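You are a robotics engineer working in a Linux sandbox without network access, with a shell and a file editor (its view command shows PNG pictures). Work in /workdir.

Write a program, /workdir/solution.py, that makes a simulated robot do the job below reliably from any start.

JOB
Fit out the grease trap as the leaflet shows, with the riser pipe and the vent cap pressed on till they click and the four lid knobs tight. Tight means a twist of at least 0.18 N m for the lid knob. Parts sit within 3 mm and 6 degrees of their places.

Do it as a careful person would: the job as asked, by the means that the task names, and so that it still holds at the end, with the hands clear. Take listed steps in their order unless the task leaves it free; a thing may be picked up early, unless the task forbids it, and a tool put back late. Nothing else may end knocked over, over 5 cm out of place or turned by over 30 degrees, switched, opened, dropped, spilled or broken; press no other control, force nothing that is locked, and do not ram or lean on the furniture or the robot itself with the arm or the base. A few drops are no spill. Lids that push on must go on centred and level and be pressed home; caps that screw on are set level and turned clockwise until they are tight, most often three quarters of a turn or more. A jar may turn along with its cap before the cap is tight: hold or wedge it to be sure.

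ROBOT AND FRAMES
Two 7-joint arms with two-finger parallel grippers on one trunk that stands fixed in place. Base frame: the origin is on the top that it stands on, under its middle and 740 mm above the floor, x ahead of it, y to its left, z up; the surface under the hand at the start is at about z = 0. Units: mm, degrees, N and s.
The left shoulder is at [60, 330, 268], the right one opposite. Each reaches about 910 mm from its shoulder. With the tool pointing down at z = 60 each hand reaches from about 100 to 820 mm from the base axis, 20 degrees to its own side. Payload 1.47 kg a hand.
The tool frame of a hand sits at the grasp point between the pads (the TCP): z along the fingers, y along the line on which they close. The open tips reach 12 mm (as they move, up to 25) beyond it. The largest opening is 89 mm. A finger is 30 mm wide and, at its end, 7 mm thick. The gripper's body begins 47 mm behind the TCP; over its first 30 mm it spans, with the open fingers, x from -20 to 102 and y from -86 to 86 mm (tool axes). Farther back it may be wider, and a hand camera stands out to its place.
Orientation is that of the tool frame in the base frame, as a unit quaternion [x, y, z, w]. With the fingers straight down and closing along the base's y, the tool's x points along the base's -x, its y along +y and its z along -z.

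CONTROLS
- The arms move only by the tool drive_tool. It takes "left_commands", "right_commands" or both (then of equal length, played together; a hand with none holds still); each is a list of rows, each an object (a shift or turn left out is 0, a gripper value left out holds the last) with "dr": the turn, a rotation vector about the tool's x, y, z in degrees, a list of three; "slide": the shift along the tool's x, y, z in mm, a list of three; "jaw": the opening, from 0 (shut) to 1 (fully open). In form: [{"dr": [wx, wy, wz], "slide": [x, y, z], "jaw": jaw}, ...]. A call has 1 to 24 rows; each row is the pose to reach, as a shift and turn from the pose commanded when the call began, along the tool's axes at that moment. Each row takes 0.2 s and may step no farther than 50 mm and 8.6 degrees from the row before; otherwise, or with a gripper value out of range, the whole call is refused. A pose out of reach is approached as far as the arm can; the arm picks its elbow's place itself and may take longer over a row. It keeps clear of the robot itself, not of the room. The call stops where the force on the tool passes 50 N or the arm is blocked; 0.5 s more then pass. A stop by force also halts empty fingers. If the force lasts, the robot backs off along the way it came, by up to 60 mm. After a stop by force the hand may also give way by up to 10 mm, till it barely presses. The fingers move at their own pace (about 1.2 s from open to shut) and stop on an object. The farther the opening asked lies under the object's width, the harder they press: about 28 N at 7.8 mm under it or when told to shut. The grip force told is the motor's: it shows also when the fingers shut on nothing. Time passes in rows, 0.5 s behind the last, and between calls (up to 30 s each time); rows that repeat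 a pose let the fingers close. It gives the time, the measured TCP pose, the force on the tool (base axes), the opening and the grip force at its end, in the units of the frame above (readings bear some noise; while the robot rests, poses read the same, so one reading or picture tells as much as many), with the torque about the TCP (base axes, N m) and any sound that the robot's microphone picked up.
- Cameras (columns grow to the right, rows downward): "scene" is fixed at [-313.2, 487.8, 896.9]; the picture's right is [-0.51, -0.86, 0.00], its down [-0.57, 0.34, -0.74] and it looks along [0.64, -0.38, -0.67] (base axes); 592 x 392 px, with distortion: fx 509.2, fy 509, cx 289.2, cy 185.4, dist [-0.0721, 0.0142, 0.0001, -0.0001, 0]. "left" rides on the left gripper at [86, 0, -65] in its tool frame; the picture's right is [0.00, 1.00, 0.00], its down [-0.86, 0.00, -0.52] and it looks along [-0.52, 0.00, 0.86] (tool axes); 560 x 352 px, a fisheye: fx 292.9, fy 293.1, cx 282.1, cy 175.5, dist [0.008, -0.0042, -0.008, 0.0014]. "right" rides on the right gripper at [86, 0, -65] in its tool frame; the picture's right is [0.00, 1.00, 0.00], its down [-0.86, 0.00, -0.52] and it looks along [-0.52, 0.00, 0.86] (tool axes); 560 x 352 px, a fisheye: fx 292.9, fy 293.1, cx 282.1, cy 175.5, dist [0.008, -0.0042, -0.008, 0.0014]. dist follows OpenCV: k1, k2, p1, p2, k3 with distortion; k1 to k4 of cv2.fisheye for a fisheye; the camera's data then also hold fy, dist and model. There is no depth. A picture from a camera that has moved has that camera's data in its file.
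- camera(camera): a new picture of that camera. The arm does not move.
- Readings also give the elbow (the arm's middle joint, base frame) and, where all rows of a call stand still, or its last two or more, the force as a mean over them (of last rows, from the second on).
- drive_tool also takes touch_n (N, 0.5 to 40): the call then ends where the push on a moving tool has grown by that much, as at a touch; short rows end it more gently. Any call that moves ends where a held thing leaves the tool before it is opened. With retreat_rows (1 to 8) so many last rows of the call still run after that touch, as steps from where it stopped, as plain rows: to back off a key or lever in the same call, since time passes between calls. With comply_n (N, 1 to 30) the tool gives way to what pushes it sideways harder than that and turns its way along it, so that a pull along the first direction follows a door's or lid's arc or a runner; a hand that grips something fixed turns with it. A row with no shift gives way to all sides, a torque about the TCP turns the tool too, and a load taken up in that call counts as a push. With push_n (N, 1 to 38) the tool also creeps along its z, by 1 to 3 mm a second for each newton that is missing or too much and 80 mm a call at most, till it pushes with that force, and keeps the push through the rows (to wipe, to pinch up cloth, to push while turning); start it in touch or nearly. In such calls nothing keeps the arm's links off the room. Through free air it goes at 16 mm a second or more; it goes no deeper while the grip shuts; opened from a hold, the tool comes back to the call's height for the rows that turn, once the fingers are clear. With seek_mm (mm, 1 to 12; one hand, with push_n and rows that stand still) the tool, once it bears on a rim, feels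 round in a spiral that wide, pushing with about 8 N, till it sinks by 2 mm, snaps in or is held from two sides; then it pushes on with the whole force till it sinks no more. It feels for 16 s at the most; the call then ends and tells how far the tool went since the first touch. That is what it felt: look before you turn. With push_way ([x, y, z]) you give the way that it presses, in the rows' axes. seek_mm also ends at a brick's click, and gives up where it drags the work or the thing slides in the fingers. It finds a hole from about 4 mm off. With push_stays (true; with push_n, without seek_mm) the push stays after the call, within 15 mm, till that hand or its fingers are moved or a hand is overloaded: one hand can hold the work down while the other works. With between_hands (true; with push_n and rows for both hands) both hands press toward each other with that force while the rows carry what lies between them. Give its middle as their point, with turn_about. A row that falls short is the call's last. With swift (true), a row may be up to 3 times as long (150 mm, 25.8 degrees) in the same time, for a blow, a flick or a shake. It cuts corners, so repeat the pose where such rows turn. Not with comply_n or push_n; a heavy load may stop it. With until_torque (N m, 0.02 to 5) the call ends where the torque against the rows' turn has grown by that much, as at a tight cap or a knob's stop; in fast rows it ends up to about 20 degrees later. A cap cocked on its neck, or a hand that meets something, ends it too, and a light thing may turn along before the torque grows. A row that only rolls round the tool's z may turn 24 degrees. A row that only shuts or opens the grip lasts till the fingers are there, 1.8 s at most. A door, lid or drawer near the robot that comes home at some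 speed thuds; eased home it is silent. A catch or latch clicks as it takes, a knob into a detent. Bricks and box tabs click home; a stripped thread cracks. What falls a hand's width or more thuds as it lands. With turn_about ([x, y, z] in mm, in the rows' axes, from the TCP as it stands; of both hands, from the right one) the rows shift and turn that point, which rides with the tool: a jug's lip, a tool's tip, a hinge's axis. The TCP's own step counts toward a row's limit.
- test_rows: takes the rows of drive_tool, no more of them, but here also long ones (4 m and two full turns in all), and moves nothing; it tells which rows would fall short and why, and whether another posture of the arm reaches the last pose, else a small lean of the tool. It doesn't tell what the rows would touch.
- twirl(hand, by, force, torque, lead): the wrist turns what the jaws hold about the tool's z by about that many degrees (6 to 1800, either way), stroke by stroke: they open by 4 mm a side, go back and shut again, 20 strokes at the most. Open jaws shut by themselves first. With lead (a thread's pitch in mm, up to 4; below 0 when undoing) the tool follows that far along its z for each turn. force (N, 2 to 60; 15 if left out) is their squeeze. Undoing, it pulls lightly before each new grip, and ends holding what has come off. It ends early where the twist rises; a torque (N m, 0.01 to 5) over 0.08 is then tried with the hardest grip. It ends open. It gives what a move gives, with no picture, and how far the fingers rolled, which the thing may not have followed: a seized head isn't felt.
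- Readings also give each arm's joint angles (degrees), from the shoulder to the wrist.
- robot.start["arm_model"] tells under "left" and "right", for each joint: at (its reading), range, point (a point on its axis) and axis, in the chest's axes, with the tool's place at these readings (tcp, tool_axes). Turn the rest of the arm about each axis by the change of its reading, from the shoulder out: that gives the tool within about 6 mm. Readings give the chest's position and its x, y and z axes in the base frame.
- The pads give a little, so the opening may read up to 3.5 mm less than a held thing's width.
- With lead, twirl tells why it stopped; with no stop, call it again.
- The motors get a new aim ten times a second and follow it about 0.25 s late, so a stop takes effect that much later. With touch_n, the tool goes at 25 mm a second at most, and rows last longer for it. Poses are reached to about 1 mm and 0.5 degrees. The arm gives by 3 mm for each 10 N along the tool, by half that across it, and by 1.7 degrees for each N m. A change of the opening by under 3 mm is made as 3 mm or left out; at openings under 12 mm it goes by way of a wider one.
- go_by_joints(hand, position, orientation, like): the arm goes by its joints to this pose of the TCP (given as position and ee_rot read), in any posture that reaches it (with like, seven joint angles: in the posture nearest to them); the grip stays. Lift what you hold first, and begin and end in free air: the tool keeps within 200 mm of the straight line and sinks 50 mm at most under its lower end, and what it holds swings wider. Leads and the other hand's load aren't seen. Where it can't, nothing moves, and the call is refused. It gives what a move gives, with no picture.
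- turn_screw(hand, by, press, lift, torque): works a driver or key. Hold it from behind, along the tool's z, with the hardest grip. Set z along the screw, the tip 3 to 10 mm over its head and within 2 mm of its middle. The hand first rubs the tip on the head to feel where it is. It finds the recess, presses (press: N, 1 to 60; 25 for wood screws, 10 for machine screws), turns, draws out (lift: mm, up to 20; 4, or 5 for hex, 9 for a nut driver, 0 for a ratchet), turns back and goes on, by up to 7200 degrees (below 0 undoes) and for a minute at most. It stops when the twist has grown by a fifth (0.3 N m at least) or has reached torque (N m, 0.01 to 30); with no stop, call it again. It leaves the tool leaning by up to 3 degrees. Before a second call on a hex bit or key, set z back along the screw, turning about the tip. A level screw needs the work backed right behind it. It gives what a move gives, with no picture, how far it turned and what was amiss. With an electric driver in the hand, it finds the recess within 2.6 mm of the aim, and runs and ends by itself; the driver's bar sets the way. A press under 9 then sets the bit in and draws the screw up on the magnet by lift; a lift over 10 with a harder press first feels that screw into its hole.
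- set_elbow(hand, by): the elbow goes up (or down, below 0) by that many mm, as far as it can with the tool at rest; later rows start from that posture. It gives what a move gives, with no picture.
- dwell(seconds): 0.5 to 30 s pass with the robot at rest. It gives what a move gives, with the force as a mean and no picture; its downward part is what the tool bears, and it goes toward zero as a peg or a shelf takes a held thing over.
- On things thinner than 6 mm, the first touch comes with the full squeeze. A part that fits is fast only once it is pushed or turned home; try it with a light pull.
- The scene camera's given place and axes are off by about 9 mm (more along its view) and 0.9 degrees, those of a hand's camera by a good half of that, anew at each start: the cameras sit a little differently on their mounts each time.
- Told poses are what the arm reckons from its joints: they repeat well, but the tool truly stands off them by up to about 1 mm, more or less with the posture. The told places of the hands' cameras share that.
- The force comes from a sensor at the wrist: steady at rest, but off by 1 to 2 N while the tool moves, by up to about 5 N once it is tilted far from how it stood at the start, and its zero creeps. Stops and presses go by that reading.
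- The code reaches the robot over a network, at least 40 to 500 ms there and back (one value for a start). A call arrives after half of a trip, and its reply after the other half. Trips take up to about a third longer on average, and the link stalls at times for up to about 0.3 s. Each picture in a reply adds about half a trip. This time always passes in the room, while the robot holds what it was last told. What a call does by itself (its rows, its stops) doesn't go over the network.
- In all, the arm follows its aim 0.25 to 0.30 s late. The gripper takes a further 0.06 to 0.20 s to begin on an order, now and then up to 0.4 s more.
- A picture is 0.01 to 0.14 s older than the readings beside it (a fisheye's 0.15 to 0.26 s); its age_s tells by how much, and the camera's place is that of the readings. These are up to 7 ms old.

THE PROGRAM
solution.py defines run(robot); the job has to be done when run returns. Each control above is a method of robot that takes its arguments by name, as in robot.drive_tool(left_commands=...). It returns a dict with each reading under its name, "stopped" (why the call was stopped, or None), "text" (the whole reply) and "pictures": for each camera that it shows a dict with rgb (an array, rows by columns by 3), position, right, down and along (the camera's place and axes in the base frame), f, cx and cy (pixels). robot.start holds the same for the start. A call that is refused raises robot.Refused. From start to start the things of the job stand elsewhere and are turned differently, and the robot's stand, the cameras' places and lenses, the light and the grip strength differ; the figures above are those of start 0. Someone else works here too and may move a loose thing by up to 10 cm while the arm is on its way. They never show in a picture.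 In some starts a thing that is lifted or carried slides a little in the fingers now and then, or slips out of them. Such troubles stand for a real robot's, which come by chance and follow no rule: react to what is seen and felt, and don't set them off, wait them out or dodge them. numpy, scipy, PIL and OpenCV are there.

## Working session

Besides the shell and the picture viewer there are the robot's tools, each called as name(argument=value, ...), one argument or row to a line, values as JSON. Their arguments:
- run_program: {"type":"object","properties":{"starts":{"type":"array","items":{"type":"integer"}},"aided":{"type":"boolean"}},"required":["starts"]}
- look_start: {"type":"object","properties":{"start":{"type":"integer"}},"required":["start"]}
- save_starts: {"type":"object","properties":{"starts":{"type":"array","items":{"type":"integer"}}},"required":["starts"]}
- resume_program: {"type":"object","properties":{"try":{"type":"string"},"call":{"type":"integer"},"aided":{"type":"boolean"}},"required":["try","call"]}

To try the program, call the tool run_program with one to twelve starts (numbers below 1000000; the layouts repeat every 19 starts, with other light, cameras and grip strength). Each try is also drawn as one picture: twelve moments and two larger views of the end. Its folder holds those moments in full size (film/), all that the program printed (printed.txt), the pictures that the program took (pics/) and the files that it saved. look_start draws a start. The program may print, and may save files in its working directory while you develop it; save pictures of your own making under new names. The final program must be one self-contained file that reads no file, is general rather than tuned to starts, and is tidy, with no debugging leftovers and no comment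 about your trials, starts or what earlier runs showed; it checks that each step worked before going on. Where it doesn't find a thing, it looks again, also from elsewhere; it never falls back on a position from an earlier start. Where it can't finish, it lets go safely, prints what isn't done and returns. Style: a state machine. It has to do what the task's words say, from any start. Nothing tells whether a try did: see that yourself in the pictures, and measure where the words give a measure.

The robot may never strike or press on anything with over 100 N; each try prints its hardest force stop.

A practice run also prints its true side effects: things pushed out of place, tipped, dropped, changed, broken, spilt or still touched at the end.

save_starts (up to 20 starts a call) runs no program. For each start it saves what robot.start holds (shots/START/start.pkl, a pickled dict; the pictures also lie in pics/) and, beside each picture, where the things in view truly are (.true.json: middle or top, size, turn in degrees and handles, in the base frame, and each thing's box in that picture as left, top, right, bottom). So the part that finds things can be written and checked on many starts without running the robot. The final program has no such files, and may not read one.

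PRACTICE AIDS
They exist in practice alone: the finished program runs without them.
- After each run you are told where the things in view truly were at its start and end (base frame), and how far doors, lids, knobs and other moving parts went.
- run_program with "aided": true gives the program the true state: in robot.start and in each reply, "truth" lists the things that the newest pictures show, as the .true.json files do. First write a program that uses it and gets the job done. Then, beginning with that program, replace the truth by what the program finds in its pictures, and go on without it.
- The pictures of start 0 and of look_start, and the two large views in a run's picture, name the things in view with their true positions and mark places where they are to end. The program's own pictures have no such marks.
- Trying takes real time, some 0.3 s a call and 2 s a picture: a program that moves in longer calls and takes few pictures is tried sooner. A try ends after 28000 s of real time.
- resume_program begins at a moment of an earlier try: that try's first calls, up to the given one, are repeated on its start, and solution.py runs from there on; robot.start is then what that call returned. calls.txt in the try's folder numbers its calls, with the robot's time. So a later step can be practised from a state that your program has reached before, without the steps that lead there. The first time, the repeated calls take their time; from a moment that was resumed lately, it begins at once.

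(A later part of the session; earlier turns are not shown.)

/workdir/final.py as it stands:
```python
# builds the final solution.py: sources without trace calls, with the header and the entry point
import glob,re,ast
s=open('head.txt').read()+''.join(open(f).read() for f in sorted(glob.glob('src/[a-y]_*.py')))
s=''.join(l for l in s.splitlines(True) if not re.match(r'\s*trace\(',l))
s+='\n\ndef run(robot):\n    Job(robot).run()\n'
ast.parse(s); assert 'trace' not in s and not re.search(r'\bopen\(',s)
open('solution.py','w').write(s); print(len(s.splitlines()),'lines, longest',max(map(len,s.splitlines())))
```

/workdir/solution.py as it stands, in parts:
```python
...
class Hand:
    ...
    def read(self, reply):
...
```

```bash
cd /workdir; python3 final.py && cp solution.py final_v4.py && python3 -c "import ast;ast.parse(open('solution.py').read())"; grep -c -E "cfg|trace\(|pickle" solution.py; tail -4 solution.py; diff final_v3.py final_v4.py
```

```text
2707 lines, longest 136
0


def run(robot):
    Job(robot).run()
1516a1517,1519
> # How shut fingers may be set on a part to drag it, the best first: leans, rolls, and the depth under an overhang.
> STANCES = (((0, -25, 25), (0,), 0), ((0, -25, 25), (-25, 25), 0), ((-45, -60, 45), (0, -30, 30), 0),
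>            ((-25, -45, 45), (0, -25, 25), 40), ((0, -25, 25, -45), (-45, 45, -60, 60), 40), ((-25, -45), (0, -25, 25), 75))
1546,1548c1549,1551
< def backed(tool):
<     """Where the fingers come straight down to; askew or by a stand, they go on from there along their length."""
<     return tool @ shift(z=-28 * (abs(tool[2, 1]) > 0.07 or is_cramped(tool)))
---
> def backed(tool, depth=0):
>     """Where the fingers come straight down to; askew, by a stand or by depth under an overhang, they go on along their length."""
>     return tool @ shift(z=-max(depth, 28 * (abs(tool[2, 1]) > 0.07 or is_cramped(tool))))
1564a1568
>     depth: float = 0.0              # how far the fingers go in under an overhang
1617,1618c1621,1622
<     def gap(self, tool, openings, obstacles):
<         """The gripper's least distance from the obstacles on its way straight down to tool."""
---
>     def gap(self, tool, openings, obstacles, depth=0):
>         """The gripper's least distance from the obstacles on its way down to tool."""
1625,1629c1629,1633
<             back = (backed(tool) - tool)[:3, 3]
<             ways = [back + z * UP for z in (0, 25, 55, 95, 140)]
<             if back.any() and not is_cramped(tool):
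<                 ways += [z * UP for z in (25, 55, 95, 140)]
<             gap = clearance(np.array([coarse + way for way in ways]), obstacles, gap)
---
>             back, rises = (backed(tool, depth) - tool)[:3, 3], np.outer(np.arange(0, 145, 7), UP)
>             ways = [back + rises, np.outer(np.arange(14, depth, 14), -tool[:3, 2])]
>             if back.any() and not depth and not is_cramped(tool):
>                 ways.append(rises)
>             gap = clearance(coarse + np.vstack(ways)[:, None], obstacles, gap)
1632,1633c1636,1637
<     def best_reach(self, hand, tools, openings, obstacles, load=None):
<         """The easiest of the tool poses to come straight down to, or None.
---
>     def best_reach(self, hand, tools, openings, obstacles, load=None, depth=0):
>         """The easiest of the tool poses to come down to, or None.
1642c1646
<                 gap = self.gap(tool, choice, obstacles)
---
>                 gap = self.gap(tool, choice, obstacles, depth)
1652c1656
<             foot = backed(tool) if is_cramped(tool) else tool
---
>             foot = backed(tool, depth) if depth or is_cramped(tool) else tool
1659c1663
<                         found.append(Reach(tool, above, posture, choice[0], cost + twisted + strain + level))
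---
>                         found.append(Reach(tool, above, posture, choice[0], cost + twisted + strain + level, depth))
1797c1801
<         middle, sides = thing.model.middle, (0,) if thing.part.symmetry == ROUND else (0, -40, 40)
---
>         middle, sides = thing.model.middle, (0,) if thing.part.symmetry == ROUND else (0, -40, 40, -60, 60)
1800,1804c1804,1808
<         stances = (((0, -25, 25), (0,)), ((0, -25, 25), (-25, 25)), ((-45, -60, 45), (0, -30, 30)))
<         for (leans, rolls), (slid, rolled) in itertools.product(stances, self.slides(thing)[:6]):
<             stroke = slid + 2 * rolled      # a part rolls half as far as the fingers go
<             tools = [tool_pose(point - rolled / 2, yaw, lean) @ turn(x=roll)
<                      @ shift(-13 * np.sign(lean), -6 * np.sign(roll), -tip_depth(0))
---
>         solids, slides = self.scene.obstacles([thing]), self.slides(thing)
> 
>         @lru_cache(maxsize=None)
>         def clear_tools(leans, rolls, depth):
>             tools = [tool_pose(point, yaw, lean) @ turn(x=roll) @ shift(-13 * np.sign(lean), -6 * np.sign(roll), -tip_depth(0))
1806,1810c1810,1817
<             solids = self.scene.obstacles([thing])
<             tools = [tool for tool in tools if all(self.gap(T, (0,), solids) > LEAST_GAP for T in (tool, pose(stroke) @ tool))]
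<             for hand in self.hands:
<                 obstacles = self.obstacles(hand, [thing])
<                 reach = self.best_reach(hand, tools, [(0, 0)], obstacles + moved(obstacles, pose(-stroke)))
---
>             return [tool for tool in tools if self.gap(tool, (0,), solids, depth) > LEAST_GAP]
> 
>         for batch, stance in itertools.product((slides[:6], slides[6:]), STANCES):
>             for (slid, rolled), hand in itertools.product(batch, self.hands):
>                 stroke = slid + 2 * rolled      # a part rolls half as far as the fingers go
>                 tools, obstacles = [pose(-rolled / 2) @ tool for tool in clear_tools(*stance)], self.obstacles(hand, [thing])
>                 passed = [solid.moved(pose(-share * stroke)) for solid in obstacles for share in (0, 0.5, 1)]
>                 reach = self.best_reach(hand, tools, [(0, 0)], passed, depth=stance[2])
2421,2422c2428,2433
<         self.lower(hand, raised(reach.tool, 15))
<         hand.move(raised(reach.tool, -40), 5, touch_n=TOUCH)
---
>         if reach.depth:
>             self.lower(hand, raised(backed(reach.tool, reach.depth), 1.5))
>             hand.move(raised(reach.tool, 1.5), 10, touch_n=TOUCH)
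>         else:
>             self.lower(hand, raised(reach.tool, 15))
>         hand.move(raised(hand.aim, reach.tool[2, 3] - 40 - hand.aim[2, 3]), 5, touch_n=TOUCH)
2428c2439
<         self.withdraw(hand)
---
>         self.withdraw(hand, reach.depth)
2504,2506c2515,2517
<     def withdraw(hand):
<         if not hand.is_at(backed(hand.aim)):
<             hand.move(backed(hand.aim), 10)
---
>     def withdraw(hand, depth=0):
>         if not hand.is_at(backed(hand.aim, depth)):
>             hand.move(backed(hand.aim, depth), 10)
```

run_program(
  starts=[240,241,242,243,244,245,246,247,248,249,250,251],
  aided=false,
)

```text
start 240: the program ran to its end; ended at 1591 s after 585 calls; force stops 0; side effects: none; picture: runs/063_start240/film.png
truly, at the start (base frame, mm): grease trap tank middle [310.0, -92.0, 67.0], turned 179.0 degrees; inlet baffle middle [397.0, 345.0, 59.0], turned -78.0 degrees; outlet baffle middle [407.0, 296.0, 57.0], turned -78.0 degrees; strainer basket middle [431.0, 209.0, 59.0], turned -78.0 degrees; trap lid middle [332.0, -424.0, 38.0], turned -174.0 degrees; riser pipe middle [271.0, 298.0, 27.0], turned -49.0 degrees; lid knob middle [206.0, 309.0, 18.0], turned -70.0 degrees; lid knob middle [433.0, 76.0, 10.0], turned 161.0 degrees; lid knob middle [348.0, 72.0, 10.0], turned 2.0 degrees; lid knob middle [373.0, 445.0, 10.0], turned -100.0 degrees; vent cap middle [297.0, 247.0, 18.0], turned -78.0 degrees; trap parts board middle [356.0, 250.0, 17.0], turned -78.0 degrees; leaflet middle [603.0, -60.0, 133.0], turned -90.0 degrees
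truly, at the end (base frame, mm): grease trap tank middle [310.0, -92.0, 67.0], turned 179.0 degrees; trap lid middle [311.0, -93.0, 138.0], turned 179.0 degrees; lid knob middle [211.0, -5.0, 131.0], turned 156.0 degrees; lid knob middle [411.0, -9.0, 131.0], turned 31.0 degrees; lid knob middle [408.0, -179.0, 131.0], turned 65.0 degrees; lid knob middle [208.0, -175.0, 131.0], turned -173.0 degrees; vent cap middle [221.0, -92.0, 134.0], turned -172.0 degrees
truly, parts that move: tile snapper lever turns from 0 (shut) to 55 (open) degrees: -0 at the start, -0 to -0 on the way, -0 at the end; green trial tile slides from 0 (shut) to 4 (open) mm: 0 at the start, 0 to 0 on the way, 0 at the end
Setback in PICK: the cap is no longer where it was
The grease trap is fitted out.

start 241: the program ran to its end; ended at 1501 s after 556 calls; force stops 0; side effects: none; picture: runs/063_start241/film.png
truly, at the start (base frame, mm): grease trap tank middle [295.0, 131.0, 67.0], turned 175.0 degrees; inlet baffle middle [397.0, 545.0, 59.0], turned -78.0 degrees; outlet baffle middle [407.0, 496.0, 57.0], turned -78.0 degrees; strainer basket middle [410.0, 367.0, 59.0], turned 108.0 degrees; trap lid middle [320.0, -157.0, 38.0], turned 14.0 degrees; riser pipe middle [340.0, 655.0, 19.0], turned 132.0 degrees; lid knob middle [79.0, 542.0, 10.0], turned 55.0 degrees; lid knob middle [73.0, 246.0, 10.0], turned 23.0 degrees; lid knob middle [279.0, 508.0, 18.0], turned -23.0 degrees; lid knob middle [309.0, 336.0, 18.0], turned -103.0 degrees; vent cap middle [303.0, 389.0, 18.0], turned -85.0 degrees; leaflet middle [603.0, 140.0, 133.0], turned -90.0 degrees; trap lid board middle [320.0, -157.0, 9.0], turned -76.0 degrees
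truly, at the end (base frame, mm): grease trap tank middle [295.0, 131.0, 67.0], turned 175.0 degrees; trap lid middle [294.0, 131.0, 138.0], turned 175.0 degrees; lid knob middle [403.0, 206.0, 131.0], turned 42.0 degrees; lid knob middle [204.0, 225.0, 131.0], turned -22.0 degrees; lid knob middle [187.0, 56.0, 131.0], turned -153.0 degrees; lid knob middle [387.0, 37.0, 131.0], turned 5.0 degrees; vent cap middle [205.0, 139.0, 134.0], turned -30.0 degrees
truly, parts that move: green trial tile slides from 0 (shut) to 4 (open) mm: 0 at the start, 0 to 0 on the way, 0 at the end; tile snapper lever turns from 0 (shut) to 55 (open) degrees: -0 at the start, -0 to -0 on the way, -0 at the end; cream trial tile slides from 0 (shut) to 4 (open) mm: 0 at the start, 0 to 0 on the way, 0 at the end
The grease trap is fitted out.

start 242: the program ran to its end; ended at 1609 s after 564 calls; force stops 0; side effects: none; picture: runs/063_start242/film.png
truly, at the start (base frame, mm): grease trap tank middle [335.0, -10.0, 67.0], turned -90.0 degrees; inlet baffle middle [394.0, 398.0, 59.0], turned -79.0 degrees; outlet baffle middle [404.0, 349.0, 57.0], turned -79.0 degrees; strainer basket middle [475.0, 283.0, 59.0], turned -88.0 degrees; trap lid middle [295.0, -374.0, 38.0], turned -171.0 degrees; riser pipe middle [305.0, 207.0, 27.0], turned -88.0 degrees; lid knob middle [455.0, 526.0, 10.0], turned -25.0 degrees; lid knob middle [251.0, 182.0, 18.0], turned 99.0 degrees; lid knob middle [157.0, 468.0, 10.0], turned 97.0 degrees; lid knob middle [250.0, 389.0, 18.0], turned -177.0 degrees; vent cap middle [287.0, 295.0, 18.0], turned -156.0 degrees; leaflet middle [612.0, -11.0, 133.0], turned -88.0 degrees; trap parts board middle [352.0,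 303.0, 17.0], turned -79.0 degrees
truly, at the end (base frame, mm): grease trap tank middle [335.0, -10.0, 67.0], turned -90.0 degrees; trap lid middle [334.0, -11.0, 138.0], turned -90.0 degrees; lid knob middle [250.0, 90.0, 131.0], turned -167.0 degrees; lid knob middle [419.0, -110.0, 131.0], turned -171.0 degrees; lid knob middle [420.0, 90.0, 131.0], turned -119.0 degrees; vent cap middle [334.0, -101.0, 134.0], turned 160.0 degrees
truly, parts that move: tile snapper lever turns from 0 (shut) to 55 (open) degrees: -0 at the start, -0 to -0 on the way, -0 at the end; green trial tile slides from 0 (shut) to 4 (open) mm: 0 at the start, 0 to 0 on the way, 0 at the end; snapper wheel stem slides from 0 (shut) to 4 (open) mm: -0 at the start, -0 to -0 on the way, -0 at the end; snapper scoring wheel turns from 0 (shut) to 360 (open) degrees: 0 at the start, 0 to 0 on the way, 0 at the end; snapper scoring carriage slides from 0 (shut) to 270 (open) mm: -0 at the start, -0 to -0 on the way, -0 at the end
Setback in PICK: the knob is no longer where it was
The grease trap is fitted out.

start 243: the program ran to its end; ended at 1517 s after 552 calls; force stops 0; side effects: none; picture: runs/063_start243/film.png
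truly, at the start (base frame, mm): grease trap tank middle [335.0, -160.0, 67.0], turned -90.0 degrees; inlet baffle middle [396.0, 245.0, 59.0], turned -78.0 degrees; outlet baffle middle [407.0, 196.0, 57.0], turned -78.0 degrees; strainer basket middle [430.0, 109.0, 59.0], turned -78.0 degrees; trap lid middle [314.0, -495.0, 38.0], turned -4.0 degrees; riser pipe middle [316.0, 23.0, 27.0], turned -163.0 degrees; lid knob middle [336.0, 364.0, 10.0], turned -114.0 degrees; lid knob middle [194.0, 216.0, 18.0], turned 143.0 degrees; lid knob middle [42.0, 199.0, 10.0], turned 56.0 degrees; lid knob middle [282.0, 356.0, 10.0], turned -131.0 degrees; vent cap middle [297.0, 147.0, 18.0], turned -78.0 degrees; trap parts board middle [355.0, 150.0, 17.0], turned -78.0 degrees; leaflet middle [605.0, -172.0, 133.0], turned -91.0 degrees
truly, at the end (base frame, mm): grease trap tank middle [335.0, -160.0, 67.0], turned -90.0 degrees; trap lid middle [336.0, -160.0, 138.0], turned -90.0 degrees; lid knob middle [250.0, -260.0, 131.0], turned 151.0 degrees; lid knob middle [420.0, -260.0, 131.0], turned -9.0 degrees; lid knob middle [249.0, -60.0, 131.0], turned 55.0 degrees; lid knob middle [419.0, -60.0, 131.0], turned 15.0 degrees; vent cap middle [336.0, -250.0, 134.0], turned -108.0 degrees
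truly, parts that move: tile snapper lever turns from 0 (shut) to 55 (open) degrees: -0 at the start, -0 to -0 on the way, -0 at the end; snapper scoring wheel turns from 0 (shut) to 360 (open) degrees: 0 at the start, 0 to 0 on the way, 0 at the end
The grease trap is fitted out.

start 244: the program ran to its end; ended at 1754 s after 598 calls; force stops 0; side effects: none; picture: runs/063_start244/film.png
truly, at the start (base frame, mm): grease trap tank middle [285.0, -210.0, 67.0], turned -90.0 degrees; inlet baffle middle [347.0, 195.0, 59.0], turned -78.0 degrees; outlet baffle middle [357.0, 146.0, 57.0], turned -78.0 degrees; strainer basket middle [380.0, 59.0, 59.0], turned -78.0 degrees; trap lid middle [235.0, -556.0, 38.0], turned -166.0 degrees; riser pipe middle [217.0, 277.0, 19.0], turned -43.0 degrees; lid knob middle [359.0, 297.0, 10.0], turned -157.0 degrees; lid knob middle [95.0, 236.0, 10.0], turned 111.0 degrees; lid knob middle [262.0, -28.0, 18.0], turned -132.0 degrees; lid knob middle [135.0, -68.0, 10.0], turned 12.0 degrees; vent cap middle [273.0, 73.0, 18.0], turned -160.0 degrees; leaflet middle [553.0, -210.0, 133.0], turned -90.0 degrees; trap parts board middle [305.0, 100.0, 17.0], turned -78.0 degrees
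truly, at the end (base frame, mm): grease trap tank middle [285.0, -210.0, 67.0], turned -90.0 degrees; trap lid middle [286.0, -211.0, 138.0], turned -90.0 degrees; lid knob middle [200.0, -310.0, 131.0], turned -5.0 degrees; lid knob middle [370.0, -110.0, 131.0], turned 8.0 degrees; lid knob middle [370.0, -310.0, 131.0], turned -119.0 degrees; lid knob middle [200.0, -110.0, 131.0], turned 78.0 degrees; vent cap middle [285.0, -301.0, 134.0], turned 110.0 degrees; orange work t-shirt middle [262.0, -818.0, 44.0], its own corners (two of the hem, then the upper outer ends) [[270.0, -912.0, 3.0], [244.0, -808.0, 2.0], [391.0, -899.0, 12.0], [202.0, -887.0, 1.0]], the middle of its top edge [294.0, -708.0, 5.0], 12% lying open
truly, parts that move: tile snapper lever turns from 0 (shut) to 55 (open) degrees: -0 at the start, -0 to -0 on the way, -0 at the end
Setback in PICK: the riser is no longer where it was
A view was left out: there is no clear way for the left hand
The grease trap is fitted out.

start 245: the program ran to its end; ended at 1702 s after 636 calls; force stops 0; side effects: none; picture: runs/063_start245/film.png
truly, at the start (base frame, mm): grease trap tank middle [287.0, -54.0, 67.0], turned -8.0 degrees; inlet baffle middle [397.0, 345.0, 59.0], turned -78.0 degrees; outlet baffle middle [407.0, 296.0, 57.0], turned -78.0 degrees; strainer basket middle [431.0, 209.0, 59.0], turned -78.0 degrees; trap lid middle [369.0, -355.0, 38.0], turned -173.0 degrees; riser pipe middle [501.0, 451.0, 19.0], turned -158.0 degrees; lid knob middle [336.0, 164.0, 18.0], turned -19.0 degrees; lid knob middle [261.0, 356.0, 18.0], turned 72.0 degrees; lid knob middle [121.0, 116.0, 10.0], turned -26.0 degrees; lid knob middle [258.0, 303.0,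 18.0], turned -70.0 degrees; vent cap middle [297.0, 247.0, 18.0], turned -78.0 degrees; leaflet middle [603.0, -60.0, 133.0], turned -90.0 degrees; trap parts board middle [356.0, 250.0, 17.0], turned -78.0 degrees; trap lid board middle [328.0, -335.0, 9.0], turned -85.0 degrees
truly, at the end (base frame, mm): grease trap tank middle [286.0, -54.0, 67.0], turned -8.0 degrees; trap lid middle [287.0, -55.0, 138.0], turned -8.0 degrees; lid knob middle [176.0, -125.0, 131.0], turned -49.0 degrees; lid knob middle [199.0, 44.0, 131.0], turned 28.0 degrees; lid knob middle [374.0, -152.0, 131.0], turned -35.0 degrees; lid knob middle [397.0, 17.0, 131.0], turned 152.0 degrees; vent cap middle [376.0, -67.0, 134.0], turned 3.0 degrees
truly, parts that move: snapper scoring carriage slides from 0 (shut) to 270 (open) mm: 0 at the start, 0 to 0 on the way, 0 at the end
Setback in INSERT: the right hand was stopped on its way: stopped (right hand): the held thing left the tool; the commanded pose is now the measured one
Setback in RECOVER: the cap slipped out of the fingers
The grease trap is fitted out.

start 246: the program ran to its end; ended at 1520 s after 558 calls; force stops 0; side effects: none; picture: runs/063_start246/film.png
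truly, at the start (base frame, mm): grease trap tank middle [335.0, -160.0, 67.0], turned -90.0 degrees; inlet baffle middle [397.0, 245.0, 59.0], turned -78.0 degrees; outlet baffle middle [407.0, 196.0, 57.0], turned -78.0 degrees; strainer basket middle [430.0, 109.0, 59.0], turned -78.0 degrees; trap lid middle [344.0, -492.0, 38.0], turned 109.0 degrees; riser pipe middle [249.0, 52.0, 27.0], turned 151.0 degrees; lid knob middle [126.0, -2.0, 10.0], turned -157.0 degrees; lid knob middle [271.0, 196.0, 18.0], turned -34.0 degrees; lid knob middle [430.0, 378.0, 10.0], turned -48.0 degrees; lid knob middle [243.0, 249.0, 18.0], turned 100.0 degrees; vent cap middle [321.0, 106.0, 18.0], turned 126.0 degrees; leaflet middle [603.0, -160.0, 133.0], turned -90.0 degrees; trap parts board middle [355.0, 150.0, 17.0], turned -78.0 degrees; trap lid board middle [329.0, -480.0, 9.0], turned -81.0 degrees
truly, at the end (base frame, mm): grease trap tank middle [335.0, -160.0, 67.0], turned -90.0 degrees; trap lid middle [335.0, -162.0, 138.0], turned -90.0 degrees; lid knob middle [250.0, -260.0, 131.0], turned -111.0 degrees; lid knob middle [420.0, -260.0, 131.0], turned -129.0 degrees; lid knob middle [420.0, -60.0, 131.0], turned 173.0 degrees; lid knob middle [250.0, -60.0, 131.0], turned 20.0 degrees; vent cap middle [335.0, -252.0, 134.0], turned 155.0 degrees
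truly, parts that move: tile snapper lever turns from 0 (shut) to 55 (open) degrees: -0 at the start, -0 to -0 on the way, -0 at the end; green trial tile slides from 0 (shut) to 4 (open) mm: 0 at the start, 0 to 0 on the way, 0 at the end
The grease trap is fitted out.

start 247: the program ran to its end; ended at 1720 s after 570 calls; force stops 0; side effects: none; picture: runs/063_start247/film.png
truly, at the start (base frame, mm): grease trap tank middle [335.0, -60.0, 67.0], turned -90.0 degrees; inlet baffle middle [397.0, 345.0, 59.0], turned -78.0 degrees; outlet baffle middle [407.0, 296.0, 57.0], turned -78.0 degrees; strainer basket middle [431.0, 209.0, 59.0], turned -78.0 degrees; trap lid middle [319.0, -395.0, 38.0], turned -132.0 degrees; riser pipe middle [317.0, 165.0, 34.0], turned -78.0 degrees; lid knob middle [512.0, 418.0, 10.0], turned 38.0 degrees; lid knob middle [237.0, 443.0, 10.0], turned -21.0 degrees; lid knob middle [199.0, 313.0, 18.0], turned -61.0 degrees; lid knob middle [467.0, 80.0, 10.0], turned 60.0 degrees; vent cap middle [305.0, 221.0, 18.0], turned 53.0 degrees; trap parts board middle [356.0, 250.0, 17.0], turned -78.0 degrees; leaflet middle [603.0, -60.0, 133.0], turned -90.0 degrees
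truly, at the end (base frame, mm): grease trap tank middle [335.0, -60.0, 67.0], turned -90.0 degrees; trap lid middle [335.0, -61.0, 138.0], turned -90.0 degrees; lid knob middle [420.0, -160.0, 131.0], turned -11.0 degrees; lid knob middle [250.0, 40.0, 131.0], turned 130.0 degrees; vent cap middle [334.0, -151.0, 134.0], turned 22.0 degrees
truly, parts that move: tile snapper lever turns from 0 (shut) to 55 (open) degrees: -0 at the start, -0 to -0 on the way, -0 at the end; green trial tile slides from 0 (shut) to 4 (open) mm: 0 at the start, 0 to 0 on the way, 0 at the end
Setback in PICK: the riser is no longer where it was
Setback in PICK: the riser lies otherwise than planned for
The grease trap is fitted out.

start 248: the program ran to its end; ended at 1822 s after 700 calls; force stops 0; side effects: none; picture: runs/063_start248/film.png
truly, at the start (base frame, mm): grease trap tank middle [335.0, 240.0, 67.0], turned -90.0 degrees; inlet baffle middle [397.0, 645.0, 59.0], turned -78.0 degrees; outlet baffle middle [407.0, 596.0, 57.0], turned -78.0 degrees; strainer basket middle [431.0, 509.0, 59.0], turned -78.0 degrees; trap lid middle [286.0, -107.0, 38.0], turned -24.0 degrees; riser pipe middle [257.0, 762.0, 19.0], turned 91.0 degrees; lid knob middle [36.0, 551.0, 10.0], turned 61.0 degrees; lid knob middle [154.0, 724.0, 10.0], turned 64.0 degrees; lid knob middle [274.0, 499.0, 18.0], turned -71.0 degrees; lid knob middle [287.0, 701.0, 10.0], turned -167.0 degrees; vent cap middle [281.0, 570.0, 18.0], turned -93.0 degrees; trap lid board middle [344.0, -72.0, 9.0], turned -85.0 degrees; leaflet middle [613.0, 207.0, 133.0], turned -91.0 degrees
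truly, at the end (base frame, mm): grease trap tank middle [334.0, 240.0, 67.0], turned -90.0 degrees; trap lid middle [334.0, 239.0, 138.0], turned -90.0 degrees; lid knob middle [420.0, 140.0, 131.0], turned -142.0 degrees; lid knob middle [419.0, 340.0, 131.0], turned 78.0 degrees; lid knob middle [250.0, 140.0, 131.0], turned -116.0 degrees; lid knob middle [249.0, 340.0, 131.0], turned -143.0 degrees; vent cap middle [334.0, 149.0, 134.0], turned 177.0 degrees
truly, parts that move: cream trial tile slides from 0 (shut) to 4 (open) mm: 0 at the start, 0 to 0 on the way, 0 at the end; green trial tile slides from 0 (shut) to 4 (open) mm: 0 at the start, 0 to 0 on the way, 0 at the end; brown flat box right side turns from 90 (shut) to 0 (open) degrees: 0 at the start, 0 to 0 on the way, 0 at the end; tile snapper lever turns from 0 (shut) to 55 (open) degrees: -0 at the start, -0 to -0 on the way, -0 at the end; snapper scoring carriage slides from 0 (shut) to 270 (open) mm: 0 at the start, 0 to 0 on the way, 0 at the end
Setback in PICK: the basket slipped out of the fingers
Setback in SCREW: the knob is not in its place
Setback in PICK: the knob is no longer where it was
The grease trap is fitted out.

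start 249: the program ran to its end; ended at 1776 s after 641 calls; force stops 0; side effects: none; picture: runs/063_start249/film.png
truly, at the start (base frame, mm): grease trap tank middle [285.0, -210.0, 67.0], turned -90.0 degrees; inlet baffle middle [347.0, 195.0, 59.0], turned -78.0 degrees; outlet baffle middle [357.0, 146.0, 57.0], turned -78.0 degrees; strainer basket middle [380.0, 59.0, 59.0], turned -78.0 degrees; trap lid middle [262.0, -589.0, 38.0], turned -3.0 degrees; riser pipe middle [137.0, -68.0, 19.0], turned -81.0 degrees; lid knob middle [298.0, 23.0, 18.0], turned -172.0 degrees; lid knob middle [174.0, 112.0, 18.0], turned 48.0 degrees; lid knob middle [166.0, 270.0, 10.0], turned 96.0 degrees; lid knob middle [45.0, 228.0, 10.0], turned -79.0 degrees; vent cap middle [271.0, 81.0, 18.0], turned 56.0 degrees; leaflet middle [557.0, -232.0, 133.0], turned -89.0 degrees; trap parts board middle [305.0, 100.0, 17.0], turned -78.0 degrees
truly, at the end (base frame, mm): grease trap tank middle [285.0, -210.0, 67.0], turned -90.0 degrees; trap lid middle [285.0, -210.0, 138.0], turned -90.0 degrees; lid knob middle [200.0, -310.0, 131.0], turned 98.0 degrees; lid knob middle [370.0, -310.0, 131.0], turned -57.0 degrees; lid knob middle [200.0, -110.0, 131.0], turned -86.0 degrees; lid knob middle [370.0, -110.0, 131.0], turned -147.0 degrees; vent cap middle [285.0, -300.0, 134.0], turned -34.0 degrees; orange work t-shirt middle [262.0, -818.0, 44.0], its own corners (two of the hem, then the upper outer ends) [[270.0, -912.0, 3.0], [244.0, -808.0, 2.0], [391.0, -899.0, 12.0], [202.0, -887.0, 1.0]], the middle of its top edge [294.0, -708.0, 5.0], 12% lying open
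truly, parts that move: tile snapper lever turns from 0 (shut) to 55 (open) degrees: -0 at the start, -0 to -0 on the way, -0 at the end; snapper scoring carriage slides from 0 (shut) to 270 (open) mm: 0 at the start, 0 to 0 on the way, 0 at the end
Setback in PICK: the riser is no longer where it was
A view was left out: there is no clear way for the left hand
The grease trap is fitted out.

start 250: the program ran to its end; ended at 1955 s after 773 calls; force stops 0; side effects: none; picture: runs/063_start250/film.png
truly, at the start (base frame, mm): grease trap tank middle [335.0, -160.0, 67.0], turned -90.0 degrees; inlet baffle middle [396.0, 245.0, 59.0], turned -78.0 degrees; outlet baffle middle [407.0, 196.0, 57.0], turned -78.0 degrees; strainer basket middle [212.0, 300.0, 55.0], turned 61.0 degrees; trap lid middle [308.0, -507.0, 38.0], turned 87.0 degrees; riser pipe middle [478.0, 150.0, 27.0], turned -122.0 degrees; lid knob middle [322.0, 375.0, 10.0], turned 112.0 degrees; lid knob middle [233.0, 181.0, 18.0], turned 117.0 degrees; lid knob middle [457.0, 76.0, 18.0], turned 52.0 degrees; lid knob middle [338.0, 22.0, 18.0], turned -6.0 degrees; vent cap middle [304.0, 102.0, 18.0], turned -31.0 degrees; leaflet middle [607.0, -167.0, 133.0], turned -91.0 degrees; trap parts board middle [355.0, 150.0, 17.0], turned -78.0 degrees; snapper wheel stem middle [928.0, -275.0, 169.0], slid to -0.0 (shut 0.0, open 4.0); trap lid board middle [324.0, -494.0, 9.0], turned -87.0 degrees; snapper scoring wheel middle [928.0, -275.0, 154.0], turned to 0.0 degrees (shut 0.0, open 360.0)
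truly, at the end (base frame, mm): grease trap tank middle [335.0, -160.0, 67.0], turned -90.0 degrees; trap lid middle [336.0, -161.0, 138.0], turned -90.0 degrees; lid knob middle [420.0, -60.0, 131.0], turned 86.0 degrees; lid knob middle [250.0, -60.0, 131.0], turned 99.0 degrees; lid knob middle [420.0, -260.0, 131.0], turned 26.0 degrees; lid knob middle [250.0, -260.0, 131.0], turned -57.0 degrees; vent cap middle [336.0, -251.0, 134.0], turned -60.0 degrees
truly, parts that move: snapper wheel stem slides from 0 (shut) to 4 (open) mm: -0 at the start, -0 to -0 on the way, -0 at the end; snapper scoring wheel turns from 0 (shut) to 360 (open) degrees: 0 at the start, 0 to 0 on the way, 0 at the end; tile snapper lever turns from 0 (shut) to 55 (open) degrees: -0 at the start, -0 to -0 on the way, -0 at the end; snapper scoring carriage slides from 0 (shut) to 270 (open) mm: 0 at the start, 0 to 0 on the way, 0 at the end
Setback in PICK: the riser is no longer where it was
Setback in PICK: the riser slipped out of the fingers
Setback in RECOVER: the left hand was stopped on its way up: stopped in row 3 (left hand): the held thing left the tool; the commanded pose is now the measured one
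The grease trap is fitted out.

start 251: the program ran to its end; ended at 1760 s after 617 calls; force stops 0; side effects: none; picture: runs/063_start251/film.png
truly, at the start (base frame, mm): grease trap tank middle [285.0, -210.0, 67.0], turned -90.0 degrees; inlet baffle middle [347.0, 195.0, 59.0], turned -78.0 degrees; outlet baffle middle [357.0, 146.0, 57.0], turned -78.0 degrees; strainer basket middle [380.0, 59.0, 59.0], turned -78.0 degrees; trap lid middle [275.0, -533.0, 38.0], turned -132.0 degrees; riser pipe middle [418.0, -74.0, 19.0], turned -4.0 degrees; lid knob middle [210.0, -37.0, 18.0], turned -16.0 degrees; lid knob middle [75.0, 228.0, 10.0], turned 94.0 degrees; lid knob middle [233.0, 279.0, 10.0], turned -134.0 degrees; lid knob middle [36.0, -116.0, 10.0], turned -44.0 degrees; vent cap middle [242.0, 93.0, 18.0], turned -84.0 degrees; leaflet middle [560.0, -213.0, 133.0], turned -90.0 degrees; trap parts board middle [305.0, 100.0, 17.0], turned -78.0 degrees; trap lid board middle [304.0, -512.0, 9.0], turned -82.0 degrees
truly, at the end (base frame, mm): grease trap tank middle [285.0, -210.0, 67.0], turned -90.0 degrees; trap lid middle [286.0, -211.0, 138.0], turned -90.0 degrees; lid knob middle [200.0, -310.0, 131.0], turned -79.0 degrees; lid knob middle [370.0, -110.0, 131.0], turned -15.0 degrees; lid knob middle [370.0, -310.0, 131.0], turned 108.0 degrees; lid knob middle [200.0, -110.0, 131.0], turned -95.0 degrees; vent cap middle [286.0, -301.0, 134.0], turned -174.0 degrees; orange work t-shirt middle [262.0, -818.0, 44.0], its own corners (two of the hem, then the upper outer ends) [[270.0, -912.0, 3.0], [244.0, -808.0, 2.0], [391.0, -899.0, 12.0], [202.0, -887.0, 1.0]], the middle of its top edge [294.0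, -708.0, 5.0], 12% lying open
truly, parts that move: tile snapper lever turns from 0 (shut) to 55 (open) degrees: -0 at the start, -0 to -0 on the way, -0 at the end; green trial tile slides from 0 (shut) to 4 (open) mm: 0 at the start, 0 to 0 on the way, 0 at the end
A view was left out: there is no clear way for the left hand
The grease trap is fitted out.
```

```bash
cd /workdir; ls -d runs/063_*; cmp solution.py final_v4.py && echo same; wc -l solution.py; for s in 245 248 250; do echo "== $s"; cat runs/063_start$s/printed.txt | tail -40; ls runs/063_start$s; ls runs/063_start$s/pics | grep png | tail -8; done
```

```text
runs/063_start240
runs/063_start241
runs/063_start242
runs/063_start243
runs/063_start244
runs/063_start245
runs/063_start246
runs/063_start247
runs/063_start248
runs/063_start249
runs/063_start250
runs/063_start251
same
2707 solution.py
== 245
Setback in INSERT: the right hand was stopped on its way: stopped (right hand): the held thing left the tool; the commanded pose is now the measured one
Setback in RECOVER: the cap slipped out of the fingers
The grease trap is fitted out.
calls.txt
film
film.png
pics
printed.txt
solution.py
644_right.png
650_right.png
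658_right.png
662_right.png
666_right.png
677_right.png
687_right.png
690_right.png
== 248
Setback in PICK: the basket slipped out of the fingers
Setback in SCREW: the knob is not in its place
Setback in PICK: the knob is no longer where it was
The grease trap is fitted out.
calls.txt
film
film.png
pics
printed.txt
solution.py
709_left.png
714_left.png
722_left.png
726_left.png
730_left.png
742_left.png
753_left.png
756_left.png
== 250
Setback in PICK: the riser is no longer where it was
Setback in PICK: the riser slipped out of the fingers
Setback in RECOVER: the left hand was stopped on its way up: stopped in row 3 (left hand): the held thing left the tool; the commanded pose is now the measured one
The grease trap is fitted out.
calls.txt
film
film.png
pics
printed.txt
solution.py
786_left.png
789_left.png
794_left.png
802_left.png
806_left.png
816_left.png
826_left.png
829_left.png
```

View /workdir/runs/063_start245/film.png

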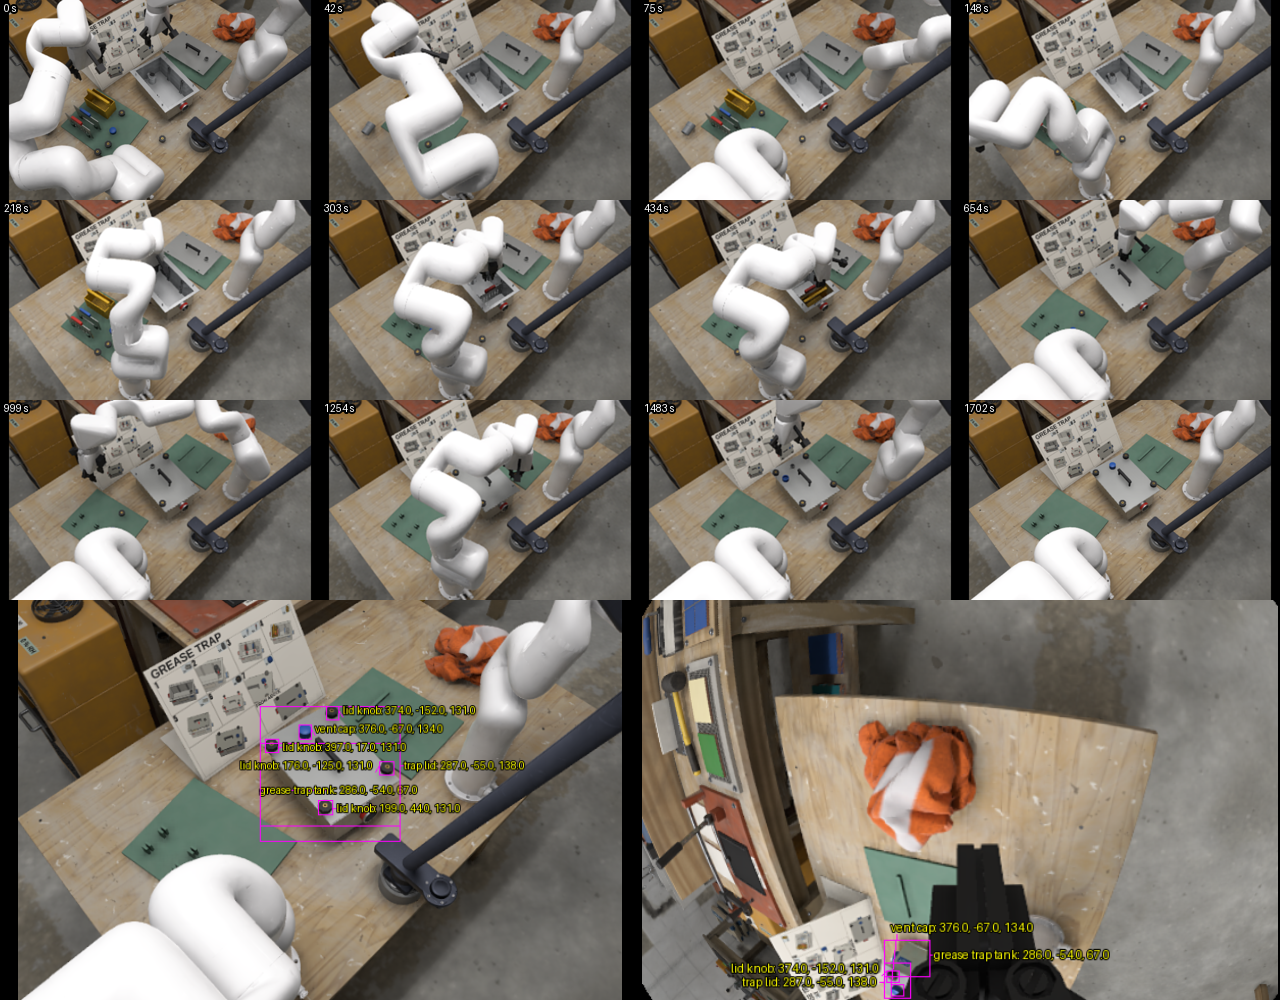

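View /workdir/runs/063_start248/film.png

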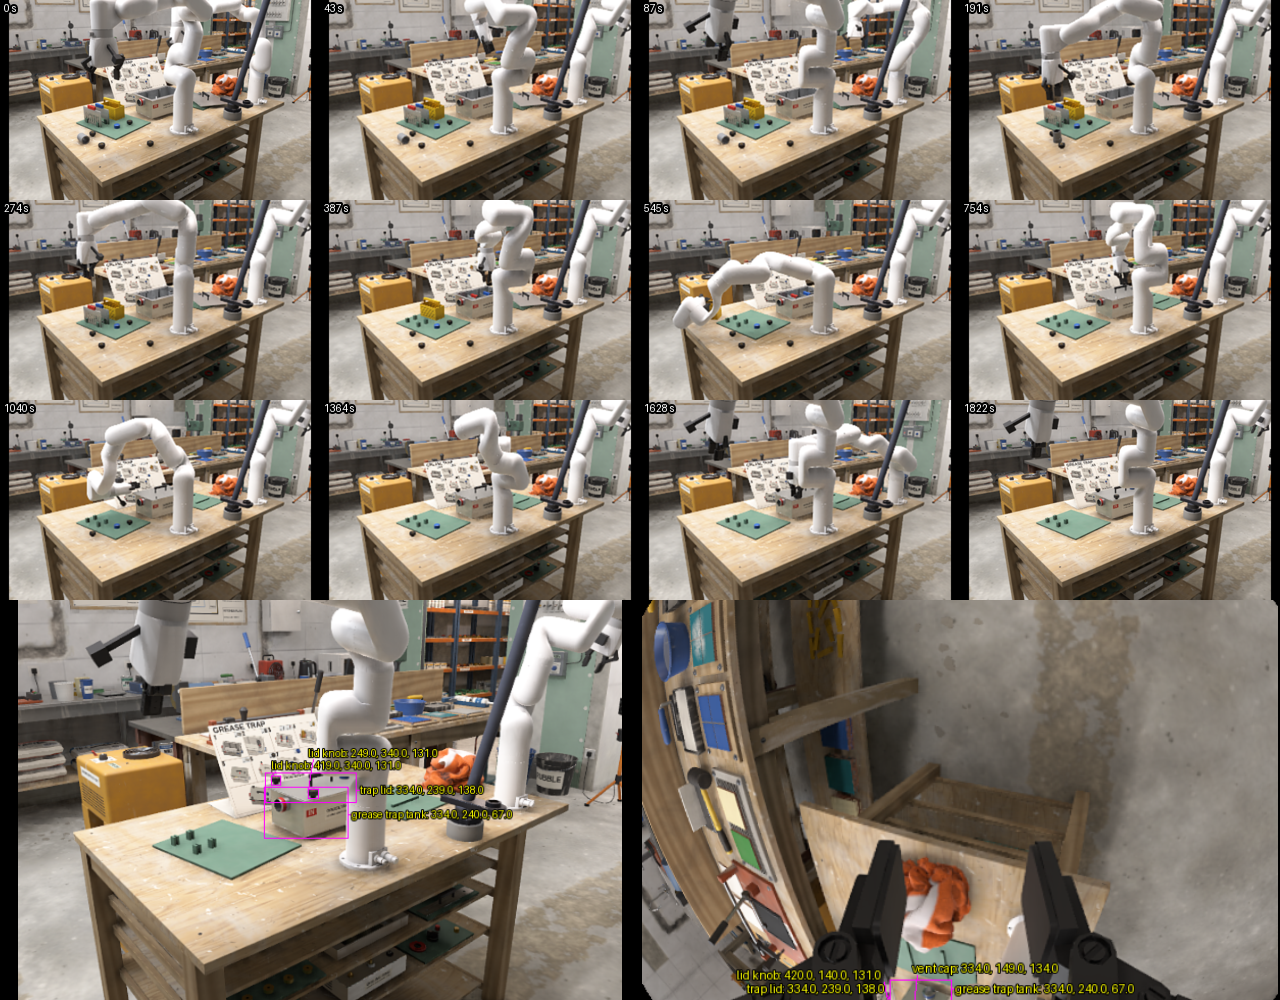

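View /workdir/runs/063_start250/film.png

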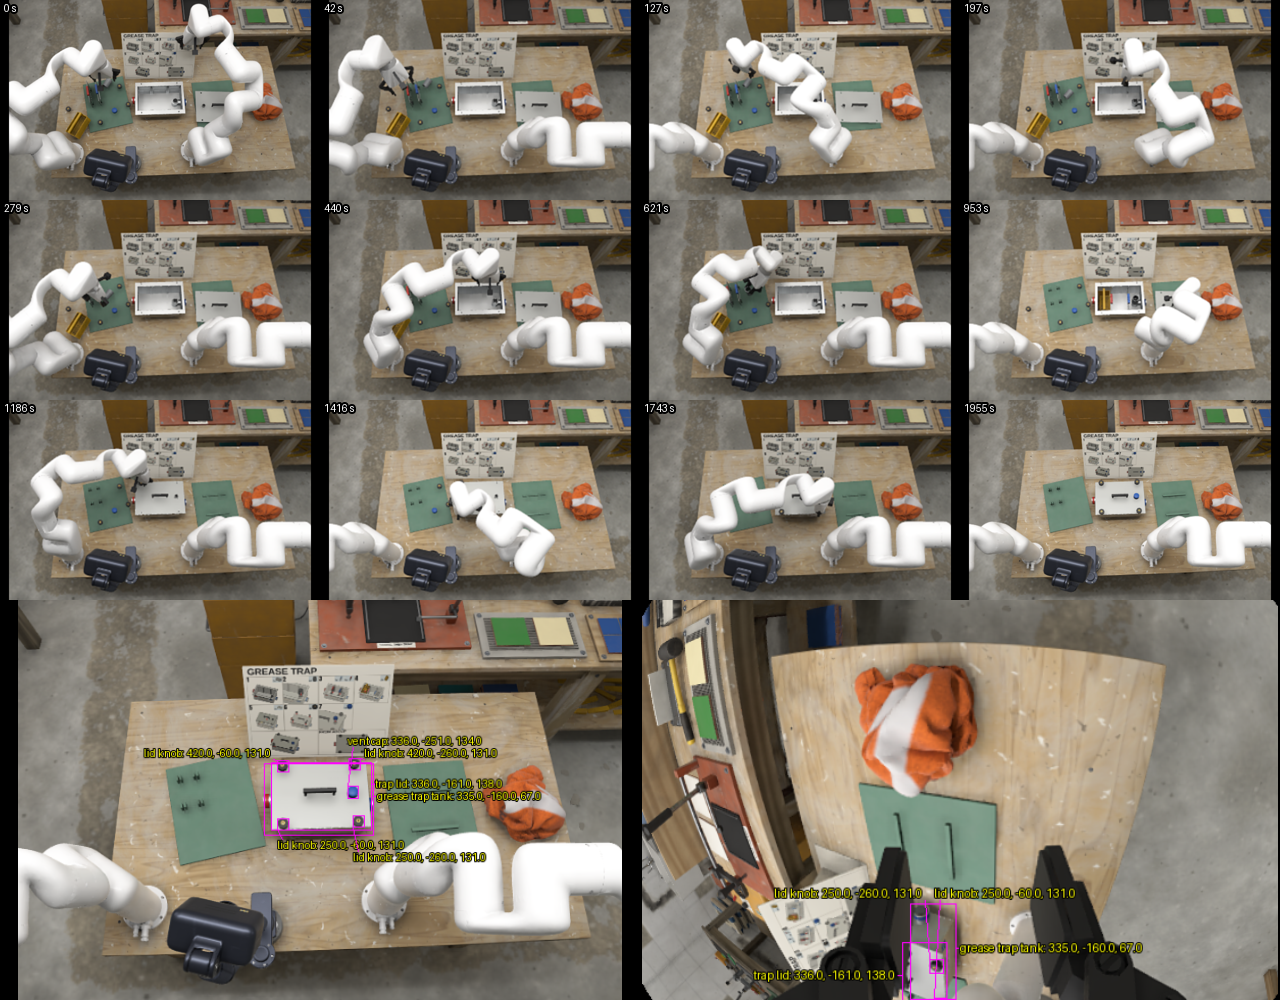

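```bash
cd /workdir; head -c 1500 runs/063_start248/calls.txt; echo; echo ...; grep -n -i -E "twirl|click" runs/063_start248/calls.txt | head -40; ls runs/063_start248/pics | grep png | wc -l; cat runs/063_start248/pics/756_left.json; ls runs/063_start248/film; grep -n "class State" -A25 solution.py | head -60
```

```text
1 2.8 s go_by_joints
2 6.3 s go_by_joints
3 8.6 s go_by_joints
4 11.0 s go_by_joints
5 12.1 s dwell
6 12.1 s camera
7 14.7 s go_by_joints
8 15.8 s dwell
9 15.8 s camera
10 18.3 s go_by_joints
11 19.4 s dwell
12 19.5 s camera
13 21.1 s go_by_joints
14 22.2 s dwell
15 22.3 s camera
16 26.2 s go_by_joints
17 27.3 s dwell
18 27.4 s camera
19 32.2 s go_by_joints
20 33.2 s dwell
21 33.3 s camera
22 35.8 s go_by_joints
23 36.8 s dwell
24 36.9 s camera
25 43.0 s go_by_joints
26 44.0 s dwell
27 44.1 s camera
28 46.5 s go_by_joints
29 48.9 s go_by_joints
30 52.4 s go_by_joints
31 55.1 s go_by_joints
32 56.2 s dwell
33 56.3 s camera
34 58.9 s go_by_joints
35 60.0 s dwell
36 60.0 s camera
37 62.5 s go_by_joints
38 63.6 s dwell
39 63.6 s camera
40 65.3 s go_by_joints
41 66.4 s dwell
42 66.5 s camera
43 70.4 s go_by_joints
44 71.5 s dwell
45 71.5 s camera
46 76.3 s go_by_joints
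47 77.4 s dwell
48 77.5 s camera
49 79.8 s go_by_joints
50 80.9 s dwell
51 80.9 s camera
52 87.0 s go_by_joints
53 88.1 s dwell
54 88.1 s camera
55 120.7 s go_by_joints
56 123.2 s go_by_joints
57 125.6 s go_by_joints
58 126.7 s dwell
59 126.8 s camera
60 131.1 s go_by_joints
61 132.2 s dwell
62 132.3 s camera
63 137.0 s go_by_joints
64 138.4 s drive_tool
65 144.8 s drive_tool
66 145.9 s dwell
67 145.9 s camera
68 146.8 s drive_tool
69 149.1 s drive_tool
70 150.6 s drive_tool
71 152.4 s drive_tool
72 154.0 s drive_tool
73 156.8 s go_by_joints
74 157.9 s dwell
75 158.0 s camera
76 165.1 s drive_tool
77 168.6 s drive_t
...
392:392 828.3 s twirl
394:394 885.0 s twirl
395:395 897.5 s twirl
396:396 909.8 s twirl
494:494 1147.2 s twirl
496:496 1190.6 s twirl
497:497 1204.7 s twirl
498:498 1217.1 s twirl
549:549 1364.1 s twirl
551:551 1400.7 s twirl
552:552 1413.0 s twirl
553:553 1425.1 s twirl
630:630 1628.5 s twirl
632:632 1677.1 s twirl
633:633 1693.7 s twirl
634:634 1714.4 s twirl
135
{"position": [386.7, 177.9, 266.6], "right": [0.4972, -0.8676, -0.0035], "down": [-0.7427, -0.4277, 0.5152], "along": [-0.4485, -0.2535, -0.8571], "f": 292.9, "cx": 282.1, "cy": 175.5, "fy": 293.1, "dist": [0.008, -0.0042, -0.008, 0.0014], "model": "fisheye", "age_s": 0.198}00_0s.png
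01_43s.png
02_87s.png
03_191s.png
04_274s.png
05_387s.png
06_545s.png
07_754s.png
08_1040s.png
09_1364s.png
10_1628s.png
11_1822s.png
2311:class State(Enum):
2312-    SURVEY = auto()
2313-    CHOOSE = auto()
2314-    LOCATE = auto()
2315-    PLAN = auto()
2316-    DRAG = auto()
2317-    PICK = auto()
2318-    SET_DOWN = auto()
2319-    INSERT = auto()
2320-    PRESS = auto()
2321-    SCREW = auto()
2322-    VERIFY = auto()
2323-    RECOVER = auto()
2324-    FINISH = auto()
2325-    END = auto()
2326-
2327-
2328-class Job:
2329-    """Each state is a method of the same name that gives the next state."""
2330-
2331-    def __init__(self, robot):
2332-        self.troubles = (Setback, robot.Refused, ValueError)        # the last from a fit that had too little to go by
2333-        self.scene = Scene()
2334-        self.hands = [Hand(robot, name) for name in HANDS]
2335-        self.planner = Planner(self.scene, self.hands)
2336-        self.mover = Mover(self.planner)
```

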